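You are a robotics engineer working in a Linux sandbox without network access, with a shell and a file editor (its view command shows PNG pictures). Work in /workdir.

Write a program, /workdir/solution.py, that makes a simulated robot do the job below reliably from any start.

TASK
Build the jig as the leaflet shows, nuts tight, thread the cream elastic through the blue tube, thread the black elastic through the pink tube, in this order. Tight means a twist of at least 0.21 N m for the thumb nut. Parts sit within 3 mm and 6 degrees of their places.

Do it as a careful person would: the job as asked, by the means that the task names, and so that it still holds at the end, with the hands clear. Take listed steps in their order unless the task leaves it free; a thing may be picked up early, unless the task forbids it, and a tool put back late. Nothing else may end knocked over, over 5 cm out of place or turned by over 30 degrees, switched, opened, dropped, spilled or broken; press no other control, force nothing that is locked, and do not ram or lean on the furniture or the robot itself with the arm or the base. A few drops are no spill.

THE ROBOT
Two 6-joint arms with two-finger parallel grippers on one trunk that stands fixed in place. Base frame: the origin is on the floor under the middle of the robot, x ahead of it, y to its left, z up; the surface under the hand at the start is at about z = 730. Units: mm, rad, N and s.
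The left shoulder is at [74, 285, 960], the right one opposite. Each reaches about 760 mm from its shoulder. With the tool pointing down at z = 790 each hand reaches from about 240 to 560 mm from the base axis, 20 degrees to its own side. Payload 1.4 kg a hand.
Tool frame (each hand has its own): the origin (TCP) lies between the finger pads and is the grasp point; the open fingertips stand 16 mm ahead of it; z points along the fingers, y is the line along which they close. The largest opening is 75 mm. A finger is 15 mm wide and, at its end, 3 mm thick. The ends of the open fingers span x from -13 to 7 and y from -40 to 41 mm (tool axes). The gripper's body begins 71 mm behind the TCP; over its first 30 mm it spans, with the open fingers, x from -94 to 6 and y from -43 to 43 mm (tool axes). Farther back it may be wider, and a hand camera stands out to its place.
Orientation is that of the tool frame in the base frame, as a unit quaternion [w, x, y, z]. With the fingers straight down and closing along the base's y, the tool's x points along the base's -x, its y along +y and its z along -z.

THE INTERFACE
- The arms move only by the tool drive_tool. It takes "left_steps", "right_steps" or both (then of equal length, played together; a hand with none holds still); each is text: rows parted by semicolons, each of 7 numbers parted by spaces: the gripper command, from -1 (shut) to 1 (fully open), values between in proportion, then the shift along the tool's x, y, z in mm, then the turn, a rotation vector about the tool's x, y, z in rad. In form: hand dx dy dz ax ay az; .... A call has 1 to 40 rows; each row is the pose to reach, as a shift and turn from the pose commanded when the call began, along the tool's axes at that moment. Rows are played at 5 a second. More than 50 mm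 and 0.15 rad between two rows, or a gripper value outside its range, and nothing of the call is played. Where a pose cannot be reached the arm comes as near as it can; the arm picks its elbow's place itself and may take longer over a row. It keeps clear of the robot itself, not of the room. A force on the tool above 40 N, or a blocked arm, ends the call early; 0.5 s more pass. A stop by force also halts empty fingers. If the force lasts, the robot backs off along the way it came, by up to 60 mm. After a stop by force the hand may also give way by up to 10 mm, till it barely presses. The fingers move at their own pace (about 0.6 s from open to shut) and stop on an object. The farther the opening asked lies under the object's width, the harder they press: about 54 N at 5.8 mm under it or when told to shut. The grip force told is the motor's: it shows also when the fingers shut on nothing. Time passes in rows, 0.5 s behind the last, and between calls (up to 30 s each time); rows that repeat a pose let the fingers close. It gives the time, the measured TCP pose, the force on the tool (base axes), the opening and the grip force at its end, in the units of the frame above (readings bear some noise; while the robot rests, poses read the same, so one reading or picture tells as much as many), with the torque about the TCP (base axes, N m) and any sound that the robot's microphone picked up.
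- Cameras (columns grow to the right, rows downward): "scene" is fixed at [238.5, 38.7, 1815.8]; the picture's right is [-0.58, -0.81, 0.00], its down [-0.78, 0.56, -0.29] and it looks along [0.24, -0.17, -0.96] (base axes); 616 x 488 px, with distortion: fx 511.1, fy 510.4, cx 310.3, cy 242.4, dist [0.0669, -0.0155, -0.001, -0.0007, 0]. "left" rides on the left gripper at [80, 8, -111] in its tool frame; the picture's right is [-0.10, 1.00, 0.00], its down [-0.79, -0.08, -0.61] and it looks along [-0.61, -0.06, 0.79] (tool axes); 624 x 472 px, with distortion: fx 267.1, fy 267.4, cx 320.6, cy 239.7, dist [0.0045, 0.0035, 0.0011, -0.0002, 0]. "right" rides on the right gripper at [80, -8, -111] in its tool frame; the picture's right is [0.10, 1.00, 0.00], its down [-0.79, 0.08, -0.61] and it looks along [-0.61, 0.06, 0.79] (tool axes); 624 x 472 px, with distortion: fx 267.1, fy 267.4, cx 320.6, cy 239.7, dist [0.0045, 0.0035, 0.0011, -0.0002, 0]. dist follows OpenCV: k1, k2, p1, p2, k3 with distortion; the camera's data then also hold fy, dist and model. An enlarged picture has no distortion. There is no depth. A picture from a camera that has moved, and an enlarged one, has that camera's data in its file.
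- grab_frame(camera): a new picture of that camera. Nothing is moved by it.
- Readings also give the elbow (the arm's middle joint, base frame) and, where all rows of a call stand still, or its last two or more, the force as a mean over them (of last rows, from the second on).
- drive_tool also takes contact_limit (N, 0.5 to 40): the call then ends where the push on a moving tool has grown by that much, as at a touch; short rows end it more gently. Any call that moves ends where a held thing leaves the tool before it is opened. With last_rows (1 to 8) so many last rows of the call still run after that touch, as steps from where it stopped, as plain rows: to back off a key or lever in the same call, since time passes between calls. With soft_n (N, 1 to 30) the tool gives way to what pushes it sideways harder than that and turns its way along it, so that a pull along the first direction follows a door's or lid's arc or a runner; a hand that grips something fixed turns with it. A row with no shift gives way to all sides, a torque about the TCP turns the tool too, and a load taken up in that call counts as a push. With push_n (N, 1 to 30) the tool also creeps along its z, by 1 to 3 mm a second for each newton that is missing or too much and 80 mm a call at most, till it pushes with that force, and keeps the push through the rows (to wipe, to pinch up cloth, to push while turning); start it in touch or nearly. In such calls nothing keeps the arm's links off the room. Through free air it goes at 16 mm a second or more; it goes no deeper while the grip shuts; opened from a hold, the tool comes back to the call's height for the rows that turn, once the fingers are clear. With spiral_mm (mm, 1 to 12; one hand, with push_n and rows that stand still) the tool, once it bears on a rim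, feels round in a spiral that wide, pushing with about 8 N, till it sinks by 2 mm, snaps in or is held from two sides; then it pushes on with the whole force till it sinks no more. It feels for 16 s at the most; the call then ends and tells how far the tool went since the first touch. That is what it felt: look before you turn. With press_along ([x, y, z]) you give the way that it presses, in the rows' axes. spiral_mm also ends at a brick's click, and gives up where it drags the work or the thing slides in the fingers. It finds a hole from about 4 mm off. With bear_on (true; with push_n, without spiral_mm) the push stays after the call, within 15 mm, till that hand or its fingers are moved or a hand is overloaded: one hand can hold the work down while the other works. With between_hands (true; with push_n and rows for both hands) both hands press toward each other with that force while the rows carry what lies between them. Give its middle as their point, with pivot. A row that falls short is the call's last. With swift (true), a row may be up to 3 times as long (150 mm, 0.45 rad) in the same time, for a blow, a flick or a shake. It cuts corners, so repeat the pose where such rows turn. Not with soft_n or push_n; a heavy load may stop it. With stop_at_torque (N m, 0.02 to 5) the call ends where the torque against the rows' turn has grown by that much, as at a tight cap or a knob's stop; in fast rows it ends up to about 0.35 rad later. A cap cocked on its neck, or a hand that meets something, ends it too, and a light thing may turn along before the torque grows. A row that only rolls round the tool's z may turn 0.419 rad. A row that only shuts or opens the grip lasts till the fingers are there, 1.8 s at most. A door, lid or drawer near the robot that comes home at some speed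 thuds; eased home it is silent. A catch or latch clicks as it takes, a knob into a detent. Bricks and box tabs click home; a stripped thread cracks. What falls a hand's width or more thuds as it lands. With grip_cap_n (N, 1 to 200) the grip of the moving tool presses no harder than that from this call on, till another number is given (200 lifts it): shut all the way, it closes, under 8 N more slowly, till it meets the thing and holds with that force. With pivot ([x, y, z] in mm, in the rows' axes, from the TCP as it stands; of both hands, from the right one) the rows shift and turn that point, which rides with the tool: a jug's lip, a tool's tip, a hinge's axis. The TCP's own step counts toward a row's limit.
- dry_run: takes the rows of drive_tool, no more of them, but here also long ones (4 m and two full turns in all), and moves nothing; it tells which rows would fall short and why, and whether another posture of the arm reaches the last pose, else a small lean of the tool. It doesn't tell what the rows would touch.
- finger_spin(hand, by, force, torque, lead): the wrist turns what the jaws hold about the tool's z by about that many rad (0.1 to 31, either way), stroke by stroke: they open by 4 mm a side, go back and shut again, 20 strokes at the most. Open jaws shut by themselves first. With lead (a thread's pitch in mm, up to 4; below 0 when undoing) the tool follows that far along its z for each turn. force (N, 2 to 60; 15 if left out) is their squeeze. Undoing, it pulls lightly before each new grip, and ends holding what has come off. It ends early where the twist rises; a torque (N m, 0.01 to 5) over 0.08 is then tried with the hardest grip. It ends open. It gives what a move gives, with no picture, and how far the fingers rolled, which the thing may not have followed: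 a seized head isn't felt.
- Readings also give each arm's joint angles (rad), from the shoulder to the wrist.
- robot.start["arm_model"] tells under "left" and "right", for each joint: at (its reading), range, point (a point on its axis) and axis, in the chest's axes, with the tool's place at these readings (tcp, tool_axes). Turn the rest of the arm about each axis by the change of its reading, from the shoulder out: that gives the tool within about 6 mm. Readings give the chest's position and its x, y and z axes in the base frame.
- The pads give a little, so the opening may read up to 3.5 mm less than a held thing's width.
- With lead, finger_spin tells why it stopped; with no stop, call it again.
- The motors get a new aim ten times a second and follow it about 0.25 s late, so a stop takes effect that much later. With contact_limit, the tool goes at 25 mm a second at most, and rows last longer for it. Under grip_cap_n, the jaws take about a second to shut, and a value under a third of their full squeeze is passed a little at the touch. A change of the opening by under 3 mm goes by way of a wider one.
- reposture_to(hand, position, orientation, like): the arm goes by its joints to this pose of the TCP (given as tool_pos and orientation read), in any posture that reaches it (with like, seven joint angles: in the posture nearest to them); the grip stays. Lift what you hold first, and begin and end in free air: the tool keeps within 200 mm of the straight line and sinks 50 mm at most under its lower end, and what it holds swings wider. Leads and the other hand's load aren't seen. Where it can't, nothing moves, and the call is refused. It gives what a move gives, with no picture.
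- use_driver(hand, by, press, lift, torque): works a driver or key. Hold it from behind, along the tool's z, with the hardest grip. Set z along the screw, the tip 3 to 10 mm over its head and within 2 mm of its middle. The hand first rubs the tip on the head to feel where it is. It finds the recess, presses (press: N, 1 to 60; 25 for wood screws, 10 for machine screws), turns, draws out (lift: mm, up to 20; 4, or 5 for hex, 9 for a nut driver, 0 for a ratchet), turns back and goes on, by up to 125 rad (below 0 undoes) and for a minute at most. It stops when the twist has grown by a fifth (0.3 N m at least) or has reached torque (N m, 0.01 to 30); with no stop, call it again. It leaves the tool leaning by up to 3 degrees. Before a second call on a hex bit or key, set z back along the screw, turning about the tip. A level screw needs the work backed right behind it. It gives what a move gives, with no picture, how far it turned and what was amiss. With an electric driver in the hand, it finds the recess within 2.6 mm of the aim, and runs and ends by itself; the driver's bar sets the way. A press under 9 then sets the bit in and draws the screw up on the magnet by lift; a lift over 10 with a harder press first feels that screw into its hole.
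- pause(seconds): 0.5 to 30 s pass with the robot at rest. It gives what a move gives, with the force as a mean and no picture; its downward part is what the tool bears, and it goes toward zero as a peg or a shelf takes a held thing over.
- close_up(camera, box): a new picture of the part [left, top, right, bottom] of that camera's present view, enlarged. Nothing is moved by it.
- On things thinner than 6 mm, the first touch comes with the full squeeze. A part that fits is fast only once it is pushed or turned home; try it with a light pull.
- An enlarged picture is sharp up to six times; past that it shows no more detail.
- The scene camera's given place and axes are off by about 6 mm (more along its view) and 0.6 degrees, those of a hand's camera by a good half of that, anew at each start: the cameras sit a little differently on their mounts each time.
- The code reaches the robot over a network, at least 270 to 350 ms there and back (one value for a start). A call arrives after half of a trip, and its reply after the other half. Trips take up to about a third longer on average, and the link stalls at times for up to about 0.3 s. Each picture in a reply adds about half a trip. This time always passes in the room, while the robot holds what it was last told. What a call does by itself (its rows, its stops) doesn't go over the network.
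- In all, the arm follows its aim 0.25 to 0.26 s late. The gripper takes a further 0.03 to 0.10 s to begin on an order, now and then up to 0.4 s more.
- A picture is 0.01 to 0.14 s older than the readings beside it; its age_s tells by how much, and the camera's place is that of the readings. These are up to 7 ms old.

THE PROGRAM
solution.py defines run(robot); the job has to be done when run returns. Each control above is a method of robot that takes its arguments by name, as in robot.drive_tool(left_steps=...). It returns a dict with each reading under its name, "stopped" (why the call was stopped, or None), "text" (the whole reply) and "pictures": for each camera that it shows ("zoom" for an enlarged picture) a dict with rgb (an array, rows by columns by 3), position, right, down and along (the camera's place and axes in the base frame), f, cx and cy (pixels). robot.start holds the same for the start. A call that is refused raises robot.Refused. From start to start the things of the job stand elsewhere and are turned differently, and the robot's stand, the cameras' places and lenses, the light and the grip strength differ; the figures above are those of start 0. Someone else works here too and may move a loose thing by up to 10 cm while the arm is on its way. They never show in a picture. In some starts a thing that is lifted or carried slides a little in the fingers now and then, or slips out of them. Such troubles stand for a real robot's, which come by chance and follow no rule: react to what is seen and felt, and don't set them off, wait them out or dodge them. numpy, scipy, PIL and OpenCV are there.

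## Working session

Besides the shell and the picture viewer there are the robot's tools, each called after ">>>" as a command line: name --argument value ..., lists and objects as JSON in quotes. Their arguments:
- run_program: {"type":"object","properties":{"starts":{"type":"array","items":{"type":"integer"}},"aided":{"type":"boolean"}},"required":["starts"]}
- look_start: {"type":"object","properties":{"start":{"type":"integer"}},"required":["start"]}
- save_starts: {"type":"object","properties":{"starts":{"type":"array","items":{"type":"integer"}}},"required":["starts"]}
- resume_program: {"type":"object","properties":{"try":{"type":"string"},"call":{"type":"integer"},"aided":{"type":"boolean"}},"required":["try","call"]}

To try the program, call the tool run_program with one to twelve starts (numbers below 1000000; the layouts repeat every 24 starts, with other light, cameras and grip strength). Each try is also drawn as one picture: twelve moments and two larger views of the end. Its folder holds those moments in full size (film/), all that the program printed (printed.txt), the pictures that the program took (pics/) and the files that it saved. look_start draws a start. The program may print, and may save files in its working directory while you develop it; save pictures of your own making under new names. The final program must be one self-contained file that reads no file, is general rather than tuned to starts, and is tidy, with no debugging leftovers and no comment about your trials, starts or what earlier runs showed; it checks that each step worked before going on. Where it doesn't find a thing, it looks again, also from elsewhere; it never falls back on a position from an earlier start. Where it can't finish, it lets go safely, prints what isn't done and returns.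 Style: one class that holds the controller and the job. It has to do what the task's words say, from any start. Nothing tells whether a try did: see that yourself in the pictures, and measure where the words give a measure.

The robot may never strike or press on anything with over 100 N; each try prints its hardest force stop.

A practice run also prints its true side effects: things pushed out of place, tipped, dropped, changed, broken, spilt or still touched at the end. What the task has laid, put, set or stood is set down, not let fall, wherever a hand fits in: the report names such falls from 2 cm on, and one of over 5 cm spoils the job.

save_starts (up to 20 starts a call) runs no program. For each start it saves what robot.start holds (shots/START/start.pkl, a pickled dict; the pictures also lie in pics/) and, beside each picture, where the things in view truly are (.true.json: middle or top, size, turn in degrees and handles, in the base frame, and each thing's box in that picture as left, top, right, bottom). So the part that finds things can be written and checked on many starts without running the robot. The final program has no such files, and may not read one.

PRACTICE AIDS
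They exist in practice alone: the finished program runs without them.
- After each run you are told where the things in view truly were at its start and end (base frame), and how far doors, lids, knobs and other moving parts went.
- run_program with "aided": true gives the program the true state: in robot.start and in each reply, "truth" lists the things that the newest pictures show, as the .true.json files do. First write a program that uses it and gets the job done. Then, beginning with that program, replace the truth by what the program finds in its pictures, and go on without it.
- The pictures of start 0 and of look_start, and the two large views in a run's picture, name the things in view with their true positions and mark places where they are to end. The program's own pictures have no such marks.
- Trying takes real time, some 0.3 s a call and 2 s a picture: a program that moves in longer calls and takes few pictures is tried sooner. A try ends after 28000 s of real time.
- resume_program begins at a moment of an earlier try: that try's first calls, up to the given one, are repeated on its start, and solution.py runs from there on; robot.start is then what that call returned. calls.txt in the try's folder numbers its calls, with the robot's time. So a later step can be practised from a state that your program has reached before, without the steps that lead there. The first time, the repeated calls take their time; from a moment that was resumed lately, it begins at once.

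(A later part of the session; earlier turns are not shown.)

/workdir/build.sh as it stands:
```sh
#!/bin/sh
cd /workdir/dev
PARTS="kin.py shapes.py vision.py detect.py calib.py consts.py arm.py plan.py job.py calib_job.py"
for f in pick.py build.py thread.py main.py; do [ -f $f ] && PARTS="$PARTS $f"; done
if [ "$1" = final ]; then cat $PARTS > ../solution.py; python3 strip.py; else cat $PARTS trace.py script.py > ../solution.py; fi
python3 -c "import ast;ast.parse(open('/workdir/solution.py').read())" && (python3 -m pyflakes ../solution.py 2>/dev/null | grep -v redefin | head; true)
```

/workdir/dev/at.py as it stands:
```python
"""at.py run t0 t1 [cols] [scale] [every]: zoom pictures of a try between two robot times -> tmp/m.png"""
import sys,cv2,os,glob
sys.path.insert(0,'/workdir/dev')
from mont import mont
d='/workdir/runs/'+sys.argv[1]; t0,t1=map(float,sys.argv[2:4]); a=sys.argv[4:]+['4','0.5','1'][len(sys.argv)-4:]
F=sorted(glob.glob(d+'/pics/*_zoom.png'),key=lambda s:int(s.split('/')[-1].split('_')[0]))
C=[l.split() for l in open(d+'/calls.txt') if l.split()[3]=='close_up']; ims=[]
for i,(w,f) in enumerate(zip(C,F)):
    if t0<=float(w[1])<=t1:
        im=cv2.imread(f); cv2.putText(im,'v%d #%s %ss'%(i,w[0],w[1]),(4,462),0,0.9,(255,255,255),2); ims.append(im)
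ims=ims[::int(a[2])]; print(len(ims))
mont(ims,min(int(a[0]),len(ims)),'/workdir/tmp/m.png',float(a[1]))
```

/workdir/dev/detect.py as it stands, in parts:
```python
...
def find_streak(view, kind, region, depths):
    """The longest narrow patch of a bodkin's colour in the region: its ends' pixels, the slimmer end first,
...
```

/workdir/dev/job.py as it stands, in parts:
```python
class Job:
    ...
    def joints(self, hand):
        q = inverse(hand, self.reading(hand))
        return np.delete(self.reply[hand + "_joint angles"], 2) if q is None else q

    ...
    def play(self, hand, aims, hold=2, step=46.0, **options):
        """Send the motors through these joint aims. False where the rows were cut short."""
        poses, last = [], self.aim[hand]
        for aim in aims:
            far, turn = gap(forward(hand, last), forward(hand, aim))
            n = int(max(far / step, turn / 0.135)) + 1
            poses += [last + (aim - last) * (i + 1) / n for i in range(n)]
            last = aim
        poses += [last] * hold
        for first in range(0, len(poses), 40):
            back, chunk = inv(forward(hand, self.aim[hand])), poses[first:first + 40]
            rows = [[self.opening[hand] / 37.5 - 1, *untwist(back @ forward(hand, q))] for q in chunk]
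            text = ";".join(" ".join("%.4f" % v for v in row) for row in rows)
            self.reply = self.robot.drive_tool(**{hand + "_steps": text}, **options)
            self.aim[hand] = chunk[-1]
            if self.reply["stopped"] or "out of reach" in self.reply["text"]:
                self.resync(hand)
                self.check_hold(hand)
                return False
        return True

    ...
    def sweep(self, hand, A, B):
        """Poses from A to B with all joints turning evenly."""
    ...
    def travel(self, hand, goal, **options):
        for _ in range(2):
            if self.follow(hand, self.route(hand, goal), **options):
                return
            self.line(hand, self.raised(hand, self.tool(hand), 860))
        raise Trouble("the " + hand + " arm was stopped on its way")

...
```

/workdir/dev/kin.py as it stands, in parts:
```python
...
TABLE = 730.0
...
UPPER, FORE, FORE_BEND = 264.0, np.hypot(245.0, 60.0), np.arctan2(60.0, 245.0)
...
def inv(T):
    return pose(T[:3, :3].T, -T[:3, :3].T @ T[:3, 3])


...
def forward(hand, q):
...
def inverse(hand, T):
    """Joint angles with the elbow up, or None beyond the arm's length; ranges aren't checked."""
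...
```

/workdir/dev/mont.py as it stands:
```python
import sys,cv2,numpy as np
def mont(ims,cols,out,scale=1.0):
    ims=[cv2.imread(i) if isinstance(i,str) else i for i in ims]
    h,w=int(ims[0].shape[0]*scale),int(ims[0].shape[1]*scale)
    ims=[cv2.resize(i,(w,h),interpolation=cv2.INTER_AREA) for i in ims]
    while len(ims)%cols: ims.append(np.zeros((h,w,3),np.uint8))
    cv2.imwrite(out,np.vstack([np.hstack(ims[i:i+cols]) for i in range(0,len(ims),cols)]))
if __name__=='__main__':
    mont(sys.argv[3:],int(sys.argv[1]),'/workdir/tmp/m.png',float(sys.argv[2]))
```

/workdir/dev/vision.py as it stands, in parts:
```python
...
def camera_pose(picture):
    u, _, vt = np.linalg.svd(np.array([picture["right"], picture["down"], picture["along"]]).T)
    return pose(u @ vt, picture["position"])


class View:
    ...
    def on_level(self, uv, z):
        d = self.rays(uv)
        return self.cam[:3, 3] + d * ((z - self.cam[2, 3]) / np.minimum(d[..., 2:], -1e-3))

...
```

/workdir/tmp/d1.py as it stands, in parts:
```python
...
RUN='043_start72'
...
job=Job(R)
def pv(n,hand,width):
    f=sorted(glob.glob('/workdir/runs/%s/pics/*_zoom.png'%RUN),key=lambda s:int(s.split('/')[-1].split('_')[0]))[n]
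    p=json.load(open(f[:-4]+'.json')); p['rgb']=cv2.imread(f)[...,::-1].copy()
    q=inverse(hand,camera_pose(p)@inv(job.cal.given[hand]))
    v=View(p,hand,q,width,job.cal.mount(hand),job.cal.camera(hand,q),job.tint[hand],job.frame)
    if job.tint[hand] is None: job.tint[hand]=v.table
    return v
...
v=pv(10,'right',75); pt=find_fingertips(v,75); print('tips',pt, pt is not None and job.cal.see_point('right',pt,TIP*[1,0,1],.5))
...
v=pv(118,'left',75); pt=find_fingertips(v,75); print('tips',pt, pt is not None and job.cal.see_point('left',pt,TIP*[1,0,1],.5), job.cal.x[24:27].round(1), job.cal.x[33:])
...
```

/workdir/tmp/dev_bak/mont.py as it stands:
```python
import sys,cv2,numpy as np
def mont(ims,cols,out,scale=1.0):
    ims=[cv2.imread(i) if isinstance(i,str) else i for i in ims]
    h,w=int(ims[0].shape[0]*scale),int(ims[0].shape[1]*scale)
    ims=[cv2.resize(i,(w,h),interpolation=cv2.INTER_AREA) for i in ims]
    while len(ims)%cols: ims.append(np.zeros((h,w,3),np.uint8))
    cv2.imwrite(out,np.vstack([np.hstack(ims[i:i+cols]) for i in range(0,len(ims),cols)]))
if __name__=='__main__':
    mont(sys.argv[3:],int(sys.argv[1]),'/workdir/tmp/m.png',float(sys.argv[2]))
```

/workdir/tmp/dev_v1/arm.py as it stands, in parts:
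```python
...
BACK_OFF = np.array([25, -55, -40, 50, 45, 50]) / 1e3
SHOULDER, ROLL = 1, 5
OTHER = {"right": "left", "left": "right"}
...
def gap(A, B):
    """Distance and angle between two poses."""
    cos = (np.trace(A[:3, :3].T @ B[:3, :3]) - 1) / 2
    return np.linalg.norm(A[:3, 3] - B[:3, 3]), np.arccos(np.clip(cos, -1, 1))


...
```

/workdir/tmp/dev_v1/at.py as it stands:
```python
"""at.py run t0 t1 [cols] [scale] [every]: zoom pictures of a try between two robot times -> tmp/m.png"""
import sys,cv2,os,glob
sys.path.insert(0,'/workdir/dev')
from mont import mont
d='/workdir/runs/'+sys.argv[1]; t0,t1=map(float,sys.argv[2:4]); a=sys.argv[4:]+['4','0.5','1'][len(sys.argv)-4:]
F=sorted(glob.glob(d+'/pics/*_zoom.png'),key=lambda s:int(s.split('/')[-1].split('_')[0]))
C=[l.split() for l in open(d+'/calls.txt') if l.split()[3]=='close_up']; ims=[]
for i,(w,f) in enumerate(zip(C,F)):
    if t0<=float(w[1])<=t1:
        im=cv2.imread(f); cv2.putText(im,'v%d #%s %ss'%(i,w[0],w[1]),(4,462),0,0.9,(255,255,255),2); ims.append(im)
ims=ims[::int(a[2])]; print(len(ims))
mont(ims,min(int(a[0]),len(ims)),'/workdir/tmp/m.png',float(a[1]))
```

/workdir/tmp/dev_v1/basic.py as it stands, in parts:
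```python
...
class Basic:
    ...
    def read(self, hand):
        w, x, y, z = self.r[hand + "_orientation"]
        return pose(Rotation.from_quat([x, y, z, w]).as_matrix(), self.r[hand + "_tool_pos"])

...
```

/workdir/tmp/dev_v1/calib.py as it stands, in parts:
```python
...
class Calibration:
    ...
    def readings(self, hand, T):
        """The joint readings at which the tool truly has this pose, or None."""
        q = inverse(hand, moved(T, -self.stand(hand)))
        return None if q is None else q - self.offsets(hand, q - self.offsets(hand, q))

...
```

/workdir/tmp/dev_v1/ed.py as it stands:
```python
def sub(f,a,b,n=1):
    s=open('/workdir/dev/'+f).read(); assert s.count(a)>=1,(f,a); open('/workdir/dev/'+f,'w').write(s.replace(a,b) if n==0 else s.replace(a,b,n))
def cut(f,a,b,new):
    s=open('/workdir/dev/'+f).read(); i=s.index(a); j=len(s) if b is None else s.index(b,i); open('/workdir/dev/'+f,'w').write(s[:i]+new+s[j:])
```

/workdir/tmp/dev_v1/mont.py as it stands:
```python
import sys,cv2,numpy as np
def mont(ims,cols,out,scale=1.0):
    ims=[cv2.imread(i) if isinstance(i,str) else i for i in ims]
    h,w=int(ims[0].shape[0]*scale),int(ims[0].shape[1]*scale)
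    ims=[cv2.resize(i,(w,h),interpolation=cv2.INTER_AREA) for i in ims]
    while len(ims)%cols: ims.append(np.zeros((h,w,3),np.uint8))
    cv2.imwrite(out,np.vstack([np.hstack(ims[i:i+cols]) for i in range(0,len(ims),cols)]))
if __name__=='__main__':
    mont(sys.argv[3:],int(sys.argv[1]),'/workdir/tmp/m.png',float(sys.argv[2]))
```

```bash
cd /workdir; sed -n '/^def forward/,/^def shoulder/p' dev/kin.py; sed -n '/^def inverse/,/^def hand_frame/p' dev/kin.py | head -60; cat > tmp/d3.py <<'E'
exec(open('/workdir/tmp/d1.py').read())
F=sorted(glob.glob('/workdir/runs/%s/pics/*_zoom.json'%RUN),key=lambda s:int(s.split('/')[-1].split('_')[0]))
for n in (123,125,126,129,132,135,140,145,148,151,154,157,160,163,166,169,174,177,180,183,186,189,194,197,200,205,208,213,216,219,221,223):
    p=json.load(open(F[n])); C=camera_pose(p); v=pv(n,'left',26)
    st=find_streak(v,'red',np.ones(v.own.shape,bool),max(v.cam[2,3]-TABLE+30,80))
    if st is None: continue
    e=sorted(v.on_level(st[0],TABLE+3.5),key=lambda p:p[1])
    print(n,'age',p['age_s'],C[:3,3],'pitch',np.degrees(np.arcsin(-C[2,2])).round(1),'q',np.degrees(v.joints).round(1),'fk',np.round(gap(forward('left',v.joints)@job.cal.given['left'],C),2),'mid',((e[0]+e[1])/2)[:2].round(1),'len',np.linalg.norm(e[0]-e[1]).round(1))
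E
python3 tmp/d3.py | tail -32
```

```text
def forward(hand, q):
    s = SIDE[hand]
    fore, pitch = q[1] + q[2] - np.pi / 2 - FORE_BEND, q[1] + q[2] + q[3] - np.pi / 2
    out = 20 + UPPER * np.sin(q[1]) + FORE * np.cos(fore) + 74 * np.cos(pitch)
    high = UPPER * np.cos(q[1]) - FORE * np.sin(fore) - 74 * np.sin(pitch)
    yaw = rz(s * q[0])
    R = yaw @ ry(pitch) @ rz(-s * (q[4] - np.pi / 2)) @ rx(s * q[5]) @ TOOL_AT_ZERO
    return pose(R, shoulder(hand) + yaw @ [out, 0, high] + R @ WRIST_TO_TCP)


def inverse(hand, T):
    """Joint angles with the elbow up, or None beyond the arm's length; ranges aren't checked."""
    s = SIDE[hand]
    w = T[:3, 3] - T[:3, :3] @ WRIST_TO_TCP - shoulder(hand)
    yaw = np.arctan2(w[1], w[0])
    M = rz(-yaw) @ T[:3, :3] @ TOOL_AT_ZERO.T
    pitch, swing = np.arctan2(-M[2, 0], M[0, 0]), np.arcsin(np.clip(M[1, 0], -1, 1))
    roll = np.arctan2(-M[1, 2], M[1, 1])
    out, high = np.hypot(w[0], w[1]) - 20 - 74 * np.cos(pitch), w[2] + 74 * np.sin(pitch)
    d = np.hypot(out, high)
    if not 60 < d < UPPER + FORE:
        return None
    q2 = np.arctan2(out, high) - np.arccos((UPPER ** 2 + d * d - FORE ** 2) / (2 * UPPER * d))
    q3 = np.arccos((d * d - UPPER ** 2 - FORE ** 2) / (2 * UPPER * FORE)) + FORE_BEND
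    return np.array([s * yaw, q2, q3, pitch + np.pi / 2 - q2 - q3, np.pi / 2 - s * swing, s * roll])


def slack(hand, T):
    """How far (rad) the nearest joint stays from its end; below zero the pose is out of reach."""
    q = inverse(hand, T)
    if q is None:
        return -1.0
    return min((q - JOINT_LO).min(), (JOINT_HI - q).min(), q[2] - FORE_BEND - 0.2)


def platform_distance(points):
    """About how far the points lie outside the platform that bears the arms."""
    x, y, z = np.moveaxis(points, -1, 0)
    return np.max([x - 174, np.abs(y) - 435, z - 856, 790 - z], 0).min()


def body_distance(hand, T, points):
    """How far the hand at T, given by its outer points, stays from the arms' platform, its shoulder and upper arm."""
    q, S = inverse(hand, T), shoulder(hand)
    if q is None:
        return np.inf
    x, y, z = points.T
    column = np.maximum(np.hypot(x - S[0], y - S[1]) - 55, z - 980)
    local, upper = (points - S) @ rz(SIDE[hand] * q[0]) - [20, 0, 0], np.array([np.sin(q[1]), 0, np.cos(q[1])])
    arm = np.linalg.norm(local - np.clip(local @ upper, 0, UPPER)[:, None] * upper, axis=1) - 42
    return min(platform_distance(points), column.min(), arm.min(), np.linalg.norm(apply(T, -WRIST_TO_TCP) - S) - 138)
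def inverse(hand, T):
    """Joint angles with the elbow up, or None beyond the arm's length; ranges aren't checked."""
    s = SIDE[hand]
    w = T[:3, 3] - T[:3, :3] @ WRIST_TO_TCP - shoulder(hand)
    yaw = np.arctan2(w[1], w[0])
    M = rz(-yaw) @ T[:3, :3] @ TOOL_AT_ZERO.T
    pitch, swing = np.arctan2(-M[2, 0], M[0, 0]), np.arcsin(np.clip(M[1, 0], -1, 1))
    roll = np.arctan2(-M[1, 2], M[1, 1])
    out, high = np.hypot(w[0], w[1]) - 20 - 74 * np.cos(pitch), w[2] + 74 * np.sin(pitch)
    d = np.hypot(out, high)
    if not 60 < d < UPPER + FORE:
        return None
    q2 = np.arctan2(out, high) - np.arccos((UPPER ** 2 + d * d - FORE ** 2) / (2 * UPPER * d))
    q3 = np.arccos((d * d - UPPER ** 2 - FORE ** 2) / (2 * UPPER * FORE)) + FORE_BEND
    return np.array([s * yaw, q2, q3, pitch + np.pi / 2 - q2 - q3, np.pi / 2 - s * swing, s * roll])


def slack(hand, T):
    """How far (rad) the nearest joint stays from its end; below zero the pose is out of reach."""
    q = inverse(hand, T)
    if q is None:
        return -1.0
    return min((q - JOINT_LO).min(), (JOINT_HI - q).min(), q[2] - FORE_BEND - 0.2)


def platform_distance(points):
    """About how far the points lie outside the platform that bears the arms."""
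    x, y, z = np.moveaxis(points, -1, 0)
    return np.max([x - 174, np.abs(y) - 435, z - 856, 790 - z], 0).min()


def body_distance(hand, T, points):
    """How far the hand at T, given by its outer points, stays from the arms' platform, its shoulder and upper arm."""
    q, S = inverse(hand, T), shoulder(hand)
    if q is None:
        return np.inf
    x, y, z = points.T
    column = np.maximum(np.hypot(x - S[0], y - S[1]) - 55, z - 980)
    local, upper = (points - S) @ rz(SIDE[hand] * q[0]) - [20, 0, 0], np.array([np.sin(q[1]), 0, np.cos(q[1])])
    arm = np.linalg.norm(local - np.clip(local @ upper, 0, UPPER)[:, None] * upper, axis=1) - 42
    return min(platform_distance(points), column.min(), arm.min(), np.linalg.norm(apply(T, -WRIST_TO_TCP) - S) - 138)
123 age 0.091 [287.8  83.1 972.2] pitch 60.4 q [39.5 45.6 72.5 69.9 88.7 13.6] fk [0. 0.] mid [300.8  53.4] len 150.8
125 age 0.074 [314.4 110.7 875.6] pitch 17.3 q [ 33.3  26.2 112.    9.  103.3  18.7] fk [0. 0.] mid [488.9  54.8] len 148.6
126 age 0.103 [411.5  95.6 951.5] pitch 46.4 q [26.6 67.3 29.5 77.7 92.6 16.8] fk [0. 0.] mid [463.1  70.9] len 138.8
129 age 0.088 [412.1  94.2 949.7] pitch 46.0 q [26.7 67.3 29.7 77.1 92.6 16.9] fk [0. 0.] mid [467.6  68.5] len 140.4
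132 age 0.105 [413.   95.5 943.2] pitch 47.0 q [26.5 68.7 28.8 77.6 92.5 16.8] fk [0. 0.] mid [461.3  71.5] len 137.9
135 age 0.095 [413.6  96.8 940.3] pitch 48.5 q [26.3 71.5 24.6 80.6 92.6 16.9] fk [0. 0.] mid [446.8  78.4] len 130.5
140 age 0.08 [415.1  99.4 942.7] pitch 47.7 q [25.9 70.3 26.2 79.5 92.9 16.7] fk [0. 0.] mid [448.3  77.5] len 131.7
145 age 0.096 [415.1  98.1 946.4] pitch 46.6 q [26.  68.7 28.  78.1 92.7 17. ] fk [0. 0.] mid [456.4  73.8] len 135.7
148 age 0.097 [413.6  96.7 946.9] pitch 46.6 q [26.3 68.3 28.7 77.8 92.6 16.8] fk [0. 0.] mid [458.7  72.6] len 136.8
151 age 0.08 [411.6  95.3 950.5] pitch 46.4 q [26.6 67.4 29.5 77.7 92.9 17. ] fk [0. 0.] mid [464.3  69.8] len 139.4
154 age 0.097 [413.6  96.2 944.5] pitch 46.9 q [26.3 68.8 28.3 78.  92.5 16.9] fk [0. 0.] mid [458.8  72.7] len 136.6
157 age 0.079 [414.3  97.7 951.4] pitch 46.0 q [26.2 67.7 28.6 77.8 92.5 16.6] fk [0. 0.] mid [459.9  72.4] len 137.6
160 age 0.084 [414.2  96.  949.1] pitch 46.1 q [26.3 68.2 28.2 77.9 92.6 16.9] fk [0. 0.] mid [459.4  72.4] len 137.3
163 age 0.095 [414.5  96.4 946.3] pitch 46.6 q [26.2 68.9 27.6 78.2 92.3 16.9] fk [0. 0.] mid [458.7  73. ] len 136.5
166 age 0.097 [413.7  96.1 949.3] pitch 46.1 q [26.4 68.  28.5 77.7 92.4 16.6] fk [0. 0.] mid [458.6  73.2] len 136.8
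169 age 0.075 [412.3  96.3 945.8] pitch 48.0 q [26.4 70.  26.1 80.  92.5 16.9] fk [0. 0.] mid [450.1  77.2] len 133.5
174 age 0.1 [414.5  98.1 942.9] pitch 47.1 q [26.1 68.9 28.6 77.8 92.7 16.9] fk [0. 0.] mid [459.2  72.7] len 136.5
177 age 0.079 [414.1  96.2 952.2] pitch 45.7 q [26.3 67.6 28.4 77.8 92.4 16.7] fk [0. 0.] mid [458.   73.1] len 136.8
180 age 0.076 [412.9  94.2 945.6] pitch 46.8 q [26.6 69.2 27.3 78.6 92.8 16.9] fk [0. 0.] mid [456.8  73.9] len 135.8
183 age 0.078 [413.3  96.5 952.3] pitch 45.8 q [26.4 67.3 29.1 77.5 92.5 16.6] fk [0. 0.] mid [461.1  71.1] len 138.3
186 age 0.105 [413.7  96.5 953.4] pitch 45.4 q [26.3 66.8 29.7 77.1 92.5 17. ] fk [0. 0.] mid [473.5  65.5] len 142.7
189 age 0.105 [413.9  95.7 952. ] pitch 46.0 q [26.4 68.4 27.1 78.7 92.5 16.7] fk [0. 0.] mid [456.4  74. ] len 135.9
194 age 0.094 [414.7  98.8 952.5] pitch 45.4 q [26.  66.5 30.3 76.6 92.5 16.6] fk [0. 0.] mid [465.2  69.8] len 139.7
197 age 0.101 [412.5  95.7 948.4] pitch 46.6 q [26.5 68.2 28.6 78.1 92.8 17. ] fk [0. 0.] mid [458.3  72.9] len 136.6
200 age 0.089 [413.8  97.4 944.7] pitch 47.9 q [26.2 70.6 25.2 80.3 92.6 16.8] fk [0. 0.] mid [445.3  79.4] len 130.3
205 age 0.087 [415.2  97.7 944.4] pitch 46.8 q [26.  69.1 27.8 78.1 92.8 17.2] fk [0. 0.] mid [458.   73.4] len 136.0
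208 age 0.079 [412.4  96.2 944.5] pitch 48.1 q [26.5 70.5 25.5 80.3 92.6 16.8] fk [0. 0.] mid [449.7  77.3] len 133.6
213 age 0.098 [414.8  98.5 947.9] pitch 46.5 q [26.  68.4 28.1 78.1 92.8 16.7] fk [0. 0.] mid [456.7  74.1] len 135.8
216 age 0.08 [413.7  96.6 949.4] pitch 45.7 q [26.3 67.1 30.1 76.7 92.6 16.7] fk [0. 0.] mid [465.6  69.1] len 139.6
219 age 0.105 [413.   95.3 950.2] pitch 45.4 q [26.5 66.7 30.6 76.4 92.9 16.9] fk [0. 0.] mid [468.2  68.2] len 140.7
221 age 0.081 [314.8 114.5 873.4] pitch 15.6 q [ 32.8  25.1 114.2   6.3 104.   18.8] fk [0. 0.] mid [470.4  68. ] len 144.4
223 age 0.093 [541.7 276.8 825.3] pitch 12.8 q [ 10.   58.3  63.8  67.8  51.6 -99.2] fk [0. 0.] mid [472.2  69.3] len 158.1
```

```bash
cd /workdir; sed -n '469,475p' runs/043_start72/calls.txt; cat > dev/script.py <<'E'
RESUME = None


def script(job, resumed):
    hand = "left"
    job.opening[hand] = 26.0
    def pic(tag):
        p = job.robot.close_up(camera=hand, box=[156, 60, 468, 296])["pictures"]["zoom"]
        C = camera_pose(p)
        print(tag, "age", p["age_s"], C[:3, 3], np.degrees(np.arcsin(-C[2, 2])).round(2), np.degrees(inverse(hand, C @ inv(job.cal.given[hand]))))
    for a, b in (((33, 26, 112, 9, 103, 19), (26.5, 68, 29, 78, 92.6, 17)), ((33, 26, 112, 9, 103, 19), (26.5, 60, 45, 70, 92.6, 17))):
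        A, B = (forward(hand, np.radians(q)) for q in (a, b))
        job.travel(hand, A)
        pic("A")
        job.travel(hand, B)
        print("reply", job.reply["clock"], np.degrees(job.reply["left_joint angles"]), job.reply["left_contact_force"])
        for i in range(4):
            pic("B%d" % i)
        r = job.robot.pause(seconds=1)
        print("pause", r["clock"], np.degrees(r["left_joint angles"]))
        pic("B late")
E
./build.sh
```

```text
469 1099.6 s close_up
470 1102.3 s drive_tool
471 1102.6 s close_up
472 1106.8 s drive_tool
473 1107.1 s close_up
474 1110.5 s drive_tool
475 1110.8 s close_up
```

>>> run_program --starts '[72]' --aided true

```text
start 72: the program ran to its end; ended at 23 s after 20 calls; force stops 0; side effects: none; picture: runs/045_start72/film.png
truly, at the start (base frame, mm): jig base middle [534.0, -174.0, 782.0], turned -151.0 degrees; bunched blue tube middle [587.0, -451.0, 754.0], turned -43.0 degrees; guide pipe middle [247.0, -346.0, 774.0], turned -130.0 degrees; clamp bar middle [340.0, -414.0, 736.0], turned -99.0 degrees; bunched pink tube middle [327.0, -129.0, 754.0], turned -94.0 degrees; guide pipe middle [534.0, -318.0, 774.0], turned -155.0 degrees; clamp bar middle [311.0, -485.0, 736.0], turned 121.0 degrees; thumb nut middle [442.0, -593.0, 738.0], turned -88.0 degrees; thumb nut middle [408.0, -327.0, 738.0], turned 112.0 degrees; cream elastic middle [367.0, 186.0, 732.0]; blue tube top [587.0, -451.0, 754.0], turned -43.0 degrees; black elastic middle [459.0, 275.0, 731.0]; pink tube top [327.0, -129.0, 754.0], turned -94.0 degrees; bodkin middle [303.0, 64.0, 732.0], turned -108.0 degrees; bodkin middle [461.0, 136.0, 732.0], turned -80.0 degrees
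truly, at the end (base frame, mm): jig base middle [534.0, -174.0, 782.0], turned -151.0 degrees; bunched blue tube middle [587.0, -451.0, 754.0], turned -43.0 degrees; guide pipe middle [247.0, -346.0, 774.0], turned -130.0 degrees; clamp bar middle [340.0, -414.0, 736.0], turned -99.0 degrees; bunched pink tube middle [327.0, -129.0, 754.0], turned -94.0 degrees; guide pipe middle [534.0, -318.0, 774.0], turned -155.0 degrees; clamp bar middle [311.0, -485.0, 736.0], turned 121.0 degrees; thumb nut middle [442.0, -593.0, 738.0], turned -88.0 degrees; thumb nut middle [408.0, -327.0, 738.0], turned 112.0 degrees; cream elastic middle [367.0, 186.0, 732.0]; blue tube top [587.0, -451.0, 754.0], turned -43.0 degrees; black elastic middle [459.0, 275.0, 731.0]; pink tube top [327.0, -129.0, 754.0], turned -94.0 degrees; bodkin middle [461.0, 136.0, 732.0], turned -80.0 degrees; bodkin middle [303.0, 64.0, 732.0], turned -108.0 degrees; leaflet middle [761.0, 22.0, 863.0], turned -94.0 degrees
```

```bash
cd /workdir; cp tmp/final_v3.py solution.py; cut -c1-250 runs/044_start72/log.txt; cat runs/044_start72/calls.txt; python3 dev/at.py 044_start72 0 100 6 0.42
```

```text
cut: runs/044_start72/log.txt: No such file or directory
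cat: runs/044_start72/calls.txt: No such file or directory
Traceback (most recent call last):
  File "/workdir/dev/at.py", line 7, in <module>
    C=[l.split() for l in open(d+'/calls.txt') if l.split()[3]=='close_up']; ims=[]
                          ~~~~^^^^^^^^^^^^^^^^
FileNotFoundError: [Errno 2] No such file or directory: '/workdir/runs/044_start72/calls.txt'
```

View /workdir/tmp/m.png

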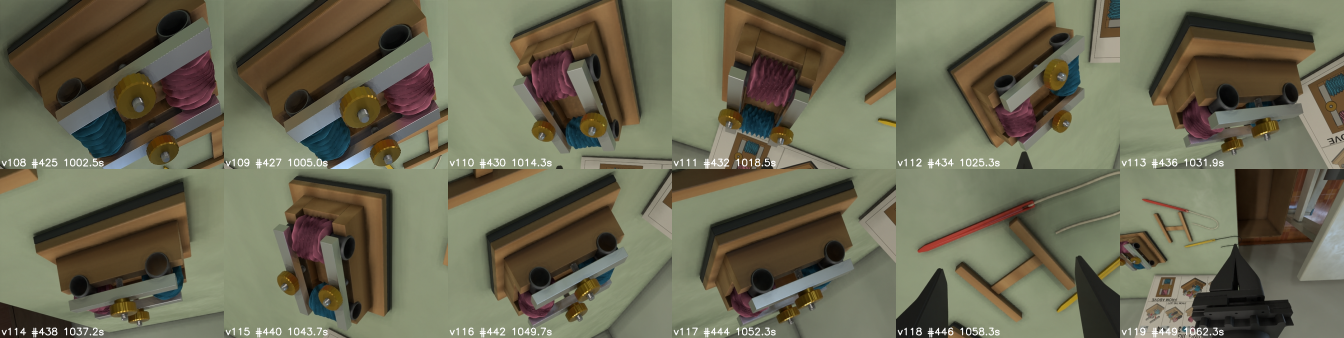

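```bash
cd /workdir; cut -c1-250 runs/045_start72/log.txt; cat runs/045_start72/calls.txt | tr '\n' ';'; python3 dev/at.py 045_start72 0 100 6 0.42
```

```text
   2.9 #1  travel left [441.5 80.2 832.0|z 0.57 -0.10 -0.82] off [-1.5  1.7 -1.1] 0.5deg F [-0.1  0.1  1.5] w 26.10 -> None cpu 0.0
A age 0.094 [314.6 112.1 876.1] 17.42 [ 32.8  26.  112.3   8.9 102.8  19. ]
   5.6 #3  travel left [500.0 74.7 845.1|z 0.10 0.00 -1.00] off [-2.1  3.6 -9.7] 1.7deg F [ 2.9 -1.9 -0.1] w 26.10 -> None cpu 0.0
reply 5.6 [26.3 70.1  0.  27.1 79.4 92.8 16.9] [2.9, -1.9, -0.1]
B0 age 0.086 [412.6  97.1 939.1] 48.33 [26.3 70.1 27.6 78.8 92.8 16.8]
B1 age 0.102 [412.7  97.1 938.9] 48.26 [26.3 70.  27.8 78.7 92.8 16.8]
B2 age 0.107 [412.   97.4 937.9] 48.64 [26.3 70.  28.3 78.6 92.8 16.9]
B3 age 0.076 [412.   97.4 937.9] 48.63 [26.3 70.  28.3 78.6 92.8 16.9]
pause 9.6 [26.3 70.2  0.  27.8 78.9 92.8 16.8]
B late age 0.1 [412.   97.3 938. ] 48.59 [26.3 70.  28.3 78.6 92.8 16.8]
  12.8 #10     TEXT drive_tool stopped in row 7 (left hand): the arm was blocked; the commanded pose is now the measured one
  14.4 #11   line left [425.5 87.1 877.4|z 0.54 -0.09 -0.84] off [ 8.7 -5.8 13.9] 2.4deg F [ 0.5  0.6 -0.6] w 26.10 -> True
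  16.1 #12  travel left [441.5 80.2 832.0|z 0.57 -0.10 -0.82] off [-1.4 -0.9 -3.4] 0.7deg F [ 0.9 -0.3  0.9] w 26.10 -> None cpu 0.0
A age 0.106 [314.7 109.7 874.6] 17.74 [ 33.2  26.7 111.7   9.2 103.   19.2]
  18.8 #14  travel left [487.1 81.1 843.1|z 0.10 0.00 -1.00] off [10.8 -3.  13.9] 2.6deg F [-0.5  0.2  0.3] w 26.10 -> None cpu 0.0
reply 18.8 [26.4 59.8  0.  42.1 70.4 92.8 16.9] [-0.5, 0.2, 0.3]
B0 age 0.103 [404.5 100.6 955.6] 44.25 [26.4 59.7 42.4 70.3 92.9 16.9]
B1 age 0.098 [404.4 100.7 955.5] 44.26 [26.4 59.6 42.6 70.2 92.9 16.9]
B2 age 0.104 [404.4 100.7 955.5] 44.27 [26.4 59.6 42.5 70.3 92.9 16.9]
B3 age 0.093 [404.4 100.7 955.4] 44.29 [26.4 59.7 42.5 70.3 92.9 16.9]
pause 22.5 [26.3 59.8  0.  42.2 70.5 92.8 16.9]
B late age 0.096 [404.3 100.8 955.2] 44.36 [26.4 59.7 42.6 70.3 92.9 16.9]
  22.5 #20  END cpu 1
  22.5 #20 
  22.5 #20  base [0.0 0.0 730.0|z 0.00 0.00 1.00] 0.00 x [0. 0. 0. 0. 0. 0.] [0. 0. 0.]
1 2.9 s drive_tool;2 3.2 s close_up;3 5.6 s drive_tool;4 6.0 s close_up;5 6.5 s close_up;6 7.0 s close_up;7 7.5 s close_up;8 9.6 s pause;9 9.9 s close_up;10 12.8 s drive_tool;11 14.4 s drive_tool;12 16.1 s drive_tool;13 16.4 s close_up;14 18.8 s drive_tool;15 19.1 s close_up;16 19.5 s close_up;17 19.9 s close_up;18 20.4 s close_up;19 22.5 s pause;20 22.9 s close_up;12
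```

View /workdir/tmp/m.png

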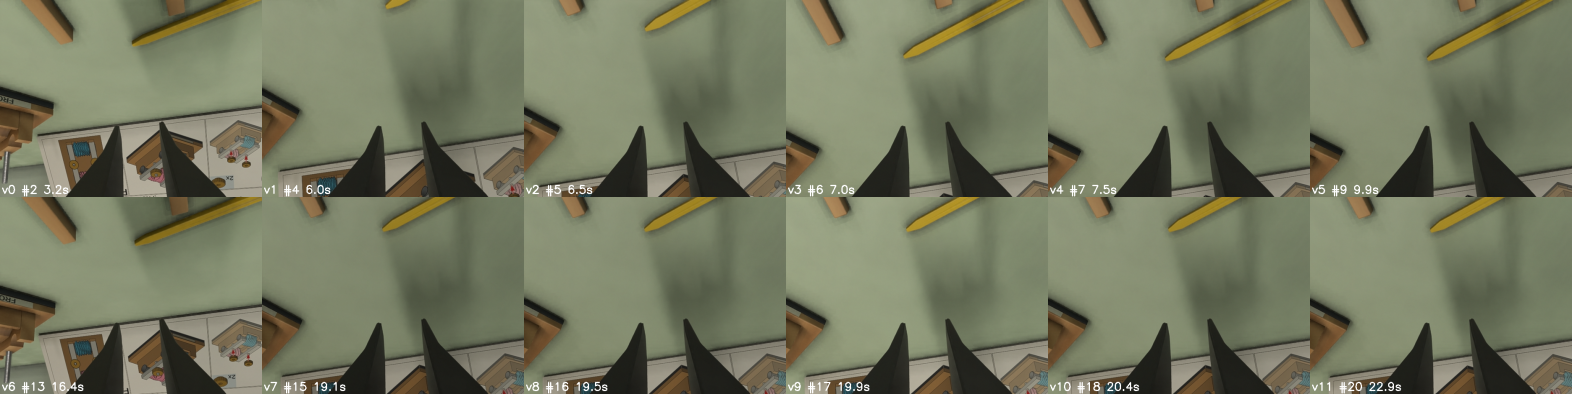

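```bash
cd /workdir; cat > dev/script.py <<'E'
RESUME = None


def script(job, resumed):
    start = int(os.getcwd().split("start")[-1].split("_")[0])
    hand = "left" if start in (72, 73) else "right"
    job.opening[hand] = 26.0
    def pic():
        p = job.robot.close_up(camera=hand, box=[156, 0, 468, 236])["pictures"]["zoom"]
        return cv2.GaussianBlur(cv2.cvtColor(p["rgb"], cv2.COLOR_RGB2GRAY), (0, 0), 3), p
    def drift(a, b):
        orb = cv2.DISOpticalFlow_create(cv2.DISOPTICAL_FLOW_PRESET_MEDIUM).calc(a, b, None)
        g = np.abs(cv2.Sobel(a, cv2.CV_32F, 0, 1))[:400]
        return np.median(orb[:400][g > np.percentile(g, 97)], 0)
    j1 = 26.5 if hand == "left" else 0
    a = (j1 + 6, 26, 112, 9, 103, 19)
    for a, b, rows in ((a, (j1, 68, 29, 78, 92.6, 17), 0), (a, (j1, 68, 29, 78, 92.6, 17), 10), (a, (j1, 68, 29, 78, 92.6, 17), 20),
                       (a, (j1, 66, 33, 76, 92.6, 17), 0), (a, (j1, 64, 37, 74, 92.6, 17), 0), (a, (j1, 62, 41, 72, 92.6, 17), 0),
                       ((j1, 10, 140, -15, 103, 19), (j1, 52, 57, 60, 92.6, 17), 0), ((j1, 55, 55, 65, 92, 17), (j1, 68, 29, 78, 92.6, 17), 0),
                       ((j1, 68, 29, 78, 92.6, 17), a, 0)):
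        a_, b_ = np.radians(a), np.radians(b)
        q = job.joints(hand)
        job.play(hand, [q + (a_ - q) * t for t in np.linspace(0, 1, 17)[1:]], hold=8)
        t0 = job.reply["clock"]
        if rows: ok = job.play(hand, [a_ + (b_ - a_) * t for t in np.linspace(0, 1, rows + 1)[1:]])
        else: ok = job.play(hand, [inverse(hand, T) for T in job.sweep(hand, forward(hand, a_), forward(hand, b_))])
        took = job.reply["clock"] - t0
        P = [pic() for _ in range(3)]
        job.robot.pause(seconds=2)
        late = pic()
        print("RES", a, b, rows, ok, "took %.1f" % took, np.degrees(job.joints(hand)), "drift deg", [np.degrees(drift(p[0], late[0])[1] / p[1]["f"]).round(1) for p in P],
              "read", [np.degrees(gap(camera_pose(p[1]), camera_pose(late[1]))[1]).round(1) for p in P])
E
./build.sh
```

```text
(no output)
```

>>> run_program --starts '[72,73,74]' --aided true

```text
start 72: the program ran to its end; ended at 118 s after 63 calls; force stops 0; side effects: none; picture: runs/046_start72/film.png
truly, at the start (base frame, mm): jig base middle [534.0, -174.0, 782.0], turned -151.0 degrees; bunched blue tube middle [587.0, -451.0, 754.0], turned -43.0 degrees; guide pipe middle [247.0, -346.0, 774.0], turned -130.0 degrees; clamp bar middle [340.0, -414.0, 736.0], turned -99.0 degrees; bunched pink tube middle [327.0, -129.0, 754.0], turned -94.0 degrees; guide pipe middle [534.0, -318.0, 774.0], turned -155.0 degrees; clamp bar middle [311.0, -485.0, 736.0], turned 121.0 degrees; thumb nut middle [442.0, -593.0, 738.0], turned -88.0 degrees; thumb nut middle [408.0, -327.0, 738.0], turned 112.0 degrees; cream elastic middle [367.0, 186.0, 732.0]; blue tube top [587.0, -451.0, 754.0], turned -43.0 degrees; black elastic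 middle [459.0, 275.0, 731.0]; pink tube top [327.0, -129.0, 754.0], turned -94.0 degrees; bodkin middle [303.0, 64.0, 732.0], turned -108.0 degrees; bodkin middle [461.0, 136.0, 732.0], turned -80.0 degrees
truly, at the end (base frame, mm): jig base middle [534.0, -174.0, 782.0], turned -151.0 degrees; bunched blue tube middle [587.0, -451.0, 754.0], turned -43.0 degrees; guide pipe middle [247.0, -346.0, 774.0], turned -130.0 degrees; clamp bar middle [340.0, -414.0, 736.0], turned -99.0 degrees; bunched pink tube middle [327.0, -129.0, 754.0], turned -94.0 degrees; guide pipe middle [534.0, -318.0, 774.0], turned -155.0 degrees; clamp bar middle [311.0, -485.0, 736.0], turned 121.0 degrees; thumb nut middle [442.0, -593.0, 738.0], turned -88.0 degrees; thumb nut middle [408.0, -327.0, 738.0], turned 112.0 degrees; cream elastic middle [367.0, 186.0, 732.0]; blue tube top [587.0, -451.0, 754.0], turned -43.0 degrees; black elastic middle [459.0, 275.0, 731.0]; pink tube top [327.0, -129.0, 754.0], turned -94.0 degrees; bodkin middle [461.0, 136.0, 732.0], turned -80.0 degrees; bodkin middle [303.0, 64.0, 732.0], turned -108.0 degrees; leaflet middle [761.0, 22.0, 863.0], turned -94.0 degrees

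start 73: the program ran to its end; ended at 117 s after 63 calls; force stops 0; side effects: none; picture: runs/046_start73/film.png
truly, at the start (base frame, mm): jig base middle [516.0, -152.0, 782.0], turned 83.0 degrees; bunched blue tube middle [399.0, -437.0, 754.0], turned 166.0 degrees; guide pipe middle [517.0, -313.0, 774.0], turned 157.0 degrees; clamp bar middle [705.0, -375.0, 736.0], turned -150.0 degrees; bunched pink tube middle [432.0, -343.0, 754.0], turned -30.0 degrees; guide pipe middle [417.0, -574.0, 774.0], turned -44.0 degrees; clamp bar middle [594.0, -488.0, 736.0], turned -68.0 degrees; thumb nut middle [682.0, -133.0, 738.0], turned 172.0 degrees; thumb nut middle [608.0, -302.0, 738.0], turned 50.0 degrees; cream elastic middle [421.0, 253.0, 732.0]; blue tube top [399.0, -437.0, 754.0], turned 166.0 degrees; black elastic middle [600.0, 189.0, 732.0]; pink tube top [432.0, -343.0, 754.0], turned -30.0 degrees; bodkin middle [410.0, 115.0, 732.0], turned -85.0 degrees; bodkin middle [559.0, 56.0, 732.0], turned -98.0 degrees; kettle lid middle [-86.0, -721.0, 1075.0], turned to -0.0 degrees (shut 0.0, open 82.0)
truly, at the end (base frame, mm): jig base middle [516.0, -152.0, 782.0], turned 83.0 degrees; bunched blue tube middle [399.0, -437.0, 754.0], turned 166.0 degrees; guide pipe middle [517.0, -313.0, 774.0], turned 157.0 degrees; clamp bar middle [705.0, -375.0, 736.0], turned -150.0 degrees; bunched pink tube middle [432.0, -343.0, 754.0], turned -30.0 degrees; guide pipe middle [417.0, -574.0, 774.0], turned -44.0 degrees; clamp bar middle [594.0, -488.0, 736.0], turned -68.0 degrees; thumb nut middle [682.0, -133.0, 738.0], turned 172.0 degrees; thumb nut middle [608.0, -302.0, 738.0], turned 50.0 degrees; cream elastic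 middle [421.0, 253.0, 732.0]; blue tube top [399.0, -437.0, 754.0], turned 166.0 degrees; black elastic middle [600.0, 189.0, 732.0]; pink tube top [432.0, -343.0, 754.0], turned -30.0 degrees; bodkin middle [410.0, 115.0, 732.0], turned -85.0 degrees; bodkin middle [559.0, 56.0, 732.0], turned -98.0 degrees; kettle base middle [-82.0, -720.0, 871.0], turned 180.0 degrees
truly, parts that move: kettle lid turns from 0 (shut) to 82 (open) degrees: -0 at the start, -0 to -0 on the way, -0 at the end

start 74: the program ran to its end; ended at 121 s after 63 calls; force stops 0; side effects: none; picture: runs/046_start74/film.png
truly, at the start (base frame, mm): jig base middle [571.0, -138.0, 782.0], turned 11.0 degrees; bunched blue tube middle [548.0, -446.0, 754.0], turned -93.0 degrees; guide pipe middle [348.0, -274.0, 774.0], turned 97.0 degrees; clamp bar middle [386.0, -441.0, 736.0], turned -171.0 degrees; bunched pink tube middle [555.0, -328.0, 754.0], turned 9.0 degrees; guide pipe middle [470.0, -403.0, 774.0], turned 106.0 degrees; clamp bar middle [442.0, -289.0, 736.0], turned 127.0 degrees; thumb nut middle [323.0, -65.0, 738.0], turned 99.0 degrees; thumb nut middle [371.0, -594.0, 738.0], turned 152.0 degrees; cream elastic middle [427.0, 233.0, 730.0]; blue tube top [548.0, -446.0, 754.0], turned -93.0 degrees; black elastic middle [484.0, 213.0, 732.0]; pink tube top [555.0, -328.0, 754.0], turned 9.0 degrees; bodkin middle [372.0, 106.0, 732.0], turned -104.0 degrees; bodkin middle [474.0, 75.0, 743.0], turned -85.0 degrees
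truly, at the end (base frame, mm): jig base middle [571.0, -138.0, 782.0], turned 11.0 degrees; bunched blue tube middle [548.0, -446.0, 754.0], turned -93.0 degrees; guide pipe middle [348.0, -274.0, 774.0], turned 97.0 degrees; clamp bar middle [386.0, -441.0, 736.0], turned -171.0 degrees; bunched pink tube middle [555.0, -328.0, 754.0], turned 9.0 degrees; guide pipe middle [470.0, -403.0, 774.0], turned 106.0 degrees; clamp bar middle [442.0, -289.0, 736.0], turned 127.0 degrees; thumb nut middle [323.0, -65.0, 738.0], turned 99.0 degrees; thumb nut middle [371.0, -594.0, 738.0], turned 152.0 degrees; cream elastic middle [427.0, 233.0, 730.0]; blue tube top [548.0, -446.0, 754.0], turned -93.0 degrees; black elastic middle [484.0, 213.0, 732.0]; pink tube top [555.0, -328.0, 754.0], turned 9.0 degrees; bodkin middle [372.0, 106.0, 732.0], turned -104.0 degrees; bodkin middle [474.0, 75.0, 743.0], turned -85.0 degrees; leaflet middle [819.0, -112.0, 863.0], turned -94.0 degrees
```

```bash
cd /workdir; cp tmp/final_v3.py solution.py; for d in runs/046_*; do echo $d; grep -E 'RES|TEXT|Error' $d/log.txt | sed 's/np.float[36][24]//g' | cut -c1-250; done
```

```text
runs/046_start72
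RES (32.5, 26, 112, 9, 103, 19) (26.5, 68, 29, 78, 92.6, 17) 0 True took 2.2 [26.6 69.1 27.6 79.  93.3 17.7] drift deg [(11.2), (9.5), (3.4)] read [(0.2), (0.4), (0.7)]
RES (32.5, 26, 112, 9, 103, 19) (26.5, 68, 29, 78, 92.6, 17) 10 True took 3.2 [26.8 66.  29.6 76.6 93.2 17.5] drift deg [(3.5), (0.2), (0.2)] read [(0.6), (0.1), (0.1)]
RES (32.5, 26, 112, 9, 103, 19) (26.5, 68, 29, 78, 92.6, 17) 20 True took 5.2 [26.7 66.6 28.2 77.4 93.1 17.3] drift deg [(0.7), (0.2), (0.1)] read [(0.1), (0.1), (0.1)]
RES (32.5, 26, 112, 9, 103, 19) (26.5, 66, 33, 76, 92.6, 17) 0 True took 2.2 [26.5 66.7 31.1 76.6 93.2 17.5] drift deg [(6.9), (0.6), (0.1)] read [(0.5), (0.0), (0.0)]
RES (32.5, 26, 112, 9, 103, 19) (26.5, 64, 37, 74, 92.6, 17) 0 True took 2.3 [26.5 63.1 36.4 73.  93.  17.4] drift deg [(1.6), (0.1), (0.1)] read [(0.2), (0.1), (0.1)]
RES (32.5, 26, 112, 9, 103, 19) (26.5, 62, 41, 72, 92.6, 17) 0 True took 2.5 [26.7 61.1 39.3 72.2 93.2 17.4] drift deg [(0.3), (0.3), (0.2)] read [(0.1), (0.1), (0.1)]
RES (26.5, 10, 140, -15, 103, 19) (26.5, 52, 57, 60, 92.6, 17) 0 True took 2.5 [26.7 50.4 58.4 58.9 93.2 17.8] drift deg [(0.4), (-0.0), (-0.1)] read [(0.3), (0.0), (0.0)]
RES (26.5, 55, 55, 65, 92, 17) (26.5, 68, 29, 78, 92.6, 17) 0 True took 1.6 [26.7 66.9 30.4 77.1 92.6 17.3] drift deg [(3.4), (0.1), (0.1)] read [(0.5), (0.0), (0.0)]
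RES (26.5, 68, 29, 78, 92.6, 17) (32.5, 26, 112, 9, 103, 19) 0 True took 2.3 [ 32.3  26.9 113.7  10.  102.3  18.6] drift deg [(-9.8), (-5.6), (-0.3)] read [(0.9), (0.8), (0.1)]
runs/046_start73
RES (32.5, 26, 112, 9, 103, 19) (26.5, 68, 29, 78, 92.6, 17) 0 True took 2.2 [26.5 66.1 31.  76.5 93.4 17.6] drift deg [(-8.3), (-3.9), (-0.2)] read [(0.6), (0.6), (0.2)]
RES (32.5, 26, 112, 9, 103, 19) (26.5, 68, 29, 78, 92.6, 17) 10 True took 3.2 [26.9 67.  29.6 77.8 93.2 17.6] drift deg [(-6.5), (-2.7), (-0.0)] read [(0.4), (0.5), (0.0)]
RES (32.5, 26, 112, 9, 103, 19) (26.5, 68, 29, 78, 92.6, 17) 20 True took 5.2 [26.7 66.6 31.6 77.  93.  17.5] drift deg [(-0.1), (-0.1), (-0.1)] read [(0.1), (0.0), (0.0)]
RES (32.5, 26, 112, 9, 103, 19) (26.5, 66, 33, 76, 92.6, 17) 0 True took 2.2 [26.7 65.1 33.2 75.9 93.3 17.6] drift deg [(-6.9), (-2.4), (-0.0)] read [(0.5), (0.4), (0.0)]
RES (32.5, 26, 112, 9, 103, 19) (26.5, 64, 37, 74, 92.6, 17) 0 True took 2.2 [26.7 63.1 38.  73.7 93.2 17.6] drift deg [(-1.6), (-0.0), (-0.1)] read [(0.4), (0.0), (0.0)]
RES (32.5, 26, 112, 9, 103, 19) (26.5, 62, 41, 72, 92.6, 17) 0 True took 2.2 [26.7 60.6 42.6 71.2 93.2 17.5] drift deg [(-0.1), (-0.0), (-0.0)] read [(0.0), (0.0), (0.0)]
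RES (26.5, 10, 140, -15, 103, 19) (26.5, 52, 57, 60, 92.6, 17) 0 True took 2.4 [26.5 51.2 57.1 59.9 93.2 17.7] drift deg [(0.0), (-0.0), (-0.0)] read [(0.0), (0.0), (0.0)]
RES (26.5, 55, 55, 65, 92, 17) (26.5, 68, 29, 78, 92.6, 17) 0 True took 1.6 [26.4 66.2 31.1 76.9 92.6 17.6] drift deg [(-5.4), (-1.4), (-0.0)] read [(0.4), (0.4), (0.0)]
RES (26.5, 68, 29, 78, 92.6, 17) (32.5, 26, 112, 9, 103, 19) 0 True took 2.2 [ 32.2  27.1 110.9  10.3 102.2  18.5] drift deg [(11.3), (5.7), (0.3)] read [(0.4), (0.4), (0.0)]
runs/046_start74
RES (6, 26, 112, 9, 103, 19) (0, 68, 29, 78, 92.6, 17) 0 True took 2.4 [ 0.2 67.1 29.3 77.7 93.  17.5] drift deg [(-0.1), (-0.1), (-0.1)] read [(0.0), (0.0), (0.0)]
RES (6, 26, 112, 9, 103, 19) (0, 68, 29, 78, 92.6, 17) 10 True took 3.4 [ 0.3 67.5 28.2 78.5 93.2 17.7] drift deg [(-0.1), (-0.1), (-0.1)] read [(0.0), (0.0), (0.0)]
RES (6, 26, 112, 9, 103, 19) (0, 68, 29, 78, 92.6, 17) 20 True took 5.3 [ 0.3 68.5 26.  79.5 93.  17.7] drift deg [(0.1), (0.1), (0.1)] read [(0.1), (0.1), (0.1)]
RES (6, 26, 112, 9, 103, 19) (0, 66, 33, 76, 92.6, 17) 0 True took 2.3 [ 0.3 65.1 33.1 75.5 93.2 17.6] drift deg [(-0.0), (-0.0), (-0.1)] read [(0.0), (0.0), (0.0)]
RES (6, 26, 112, 9, 103, 19) (0, 64, 37, 74, 92.6, 17) 0 True took 2.3 [ 0.3 63.2 36.5 74.  93.2 17.7] drift deg [(-0.0), (-0.0), (-0.0)] read [(0.0), (0.0), (0.0)]
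RES (6, 26, 112, 9, 103, 19) (0, 62, 41, 72, 92.6, 17) 0 True took 2.3 [ 0.4 61.  41.2 71.9 93.3 17.7] drift deg [(-0.1), (-0.1), (-0.1)] read [(0.0), (0.0), (0.0)]
RES (0, 10, 140, -15, 103, 19) (0, 52, 57, 60, 92.6, 17) 0 True took 2.4 [ 0.3 50.5 58.2 59.2 93.2 17.9] drift deg [(-0.1), (-0.1), (-0.1)] read [(0.0), (0.0), (0.0)]
RES (0, 55, 55, 65, 92, 17) (0, 68, 29, 78, 92.6, 17) 0 True took 1.8 [ 0.2 66.2 30.8 76.9 92.7 17.5] drift deg [(-0.1), (-0.1), (-0.0)] read [(0.0), (0.0), (0.0)]
RES (0, 68, 29, 78, 92.6, 17) (6, 26, 112, 9, 103, 19) 0 True took 2.3 [  5.7  27.2 111.7   9.6 102.2  18.4] drift deg [(0.0), (0.0), (0.0)] read [(0.0), (0.0), (0.0)]
```

```bash
cd /workdir/dev; python3 - <<'E'
from ed import *
sub('job.py','''        """Send the motors through these joint aims. False where the rows were cut short."""
''','''        """Send the motors through these joint aims. False where the rows were cut short.
        A nearly straight elbow is turned slowly, or the hand would trail its readings."""
''')
sub('job.py','''            n = int(max(far / step, turn / 0.135)) + 1
            poses += [last''','''            bend = max(min(last[ELBOW], aim[ELBOW]) - FORE_BEND, 0.2)
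            n = int(max(far / step, turn / 0.135, abs(aim[ELBOW] - last[ELBOW]) / (0.7 * bend ** 2))) + 1
            poses += [last''')
sub('arm.py','SHOULDER, ROLL = 1, 5','SHOULDER, ELBOW, ROLL = 1, 2, 5')
sub('script.py','hand = "left" if start in (72, 73) else "right"','hand = "left" if start in (72, 73, 75, 76) else "right"')
sub('script.py','(a, (j1, 68, 29, 78, 92.6, 17), 10), (a, (j1, 68, 29, 78, 92.6, 17), 20),','(a, (j1, 69, 26.5, 79, 92.6, 17), 0),')
E
cd ..; ./build.sh
```

```text
(no output)
```

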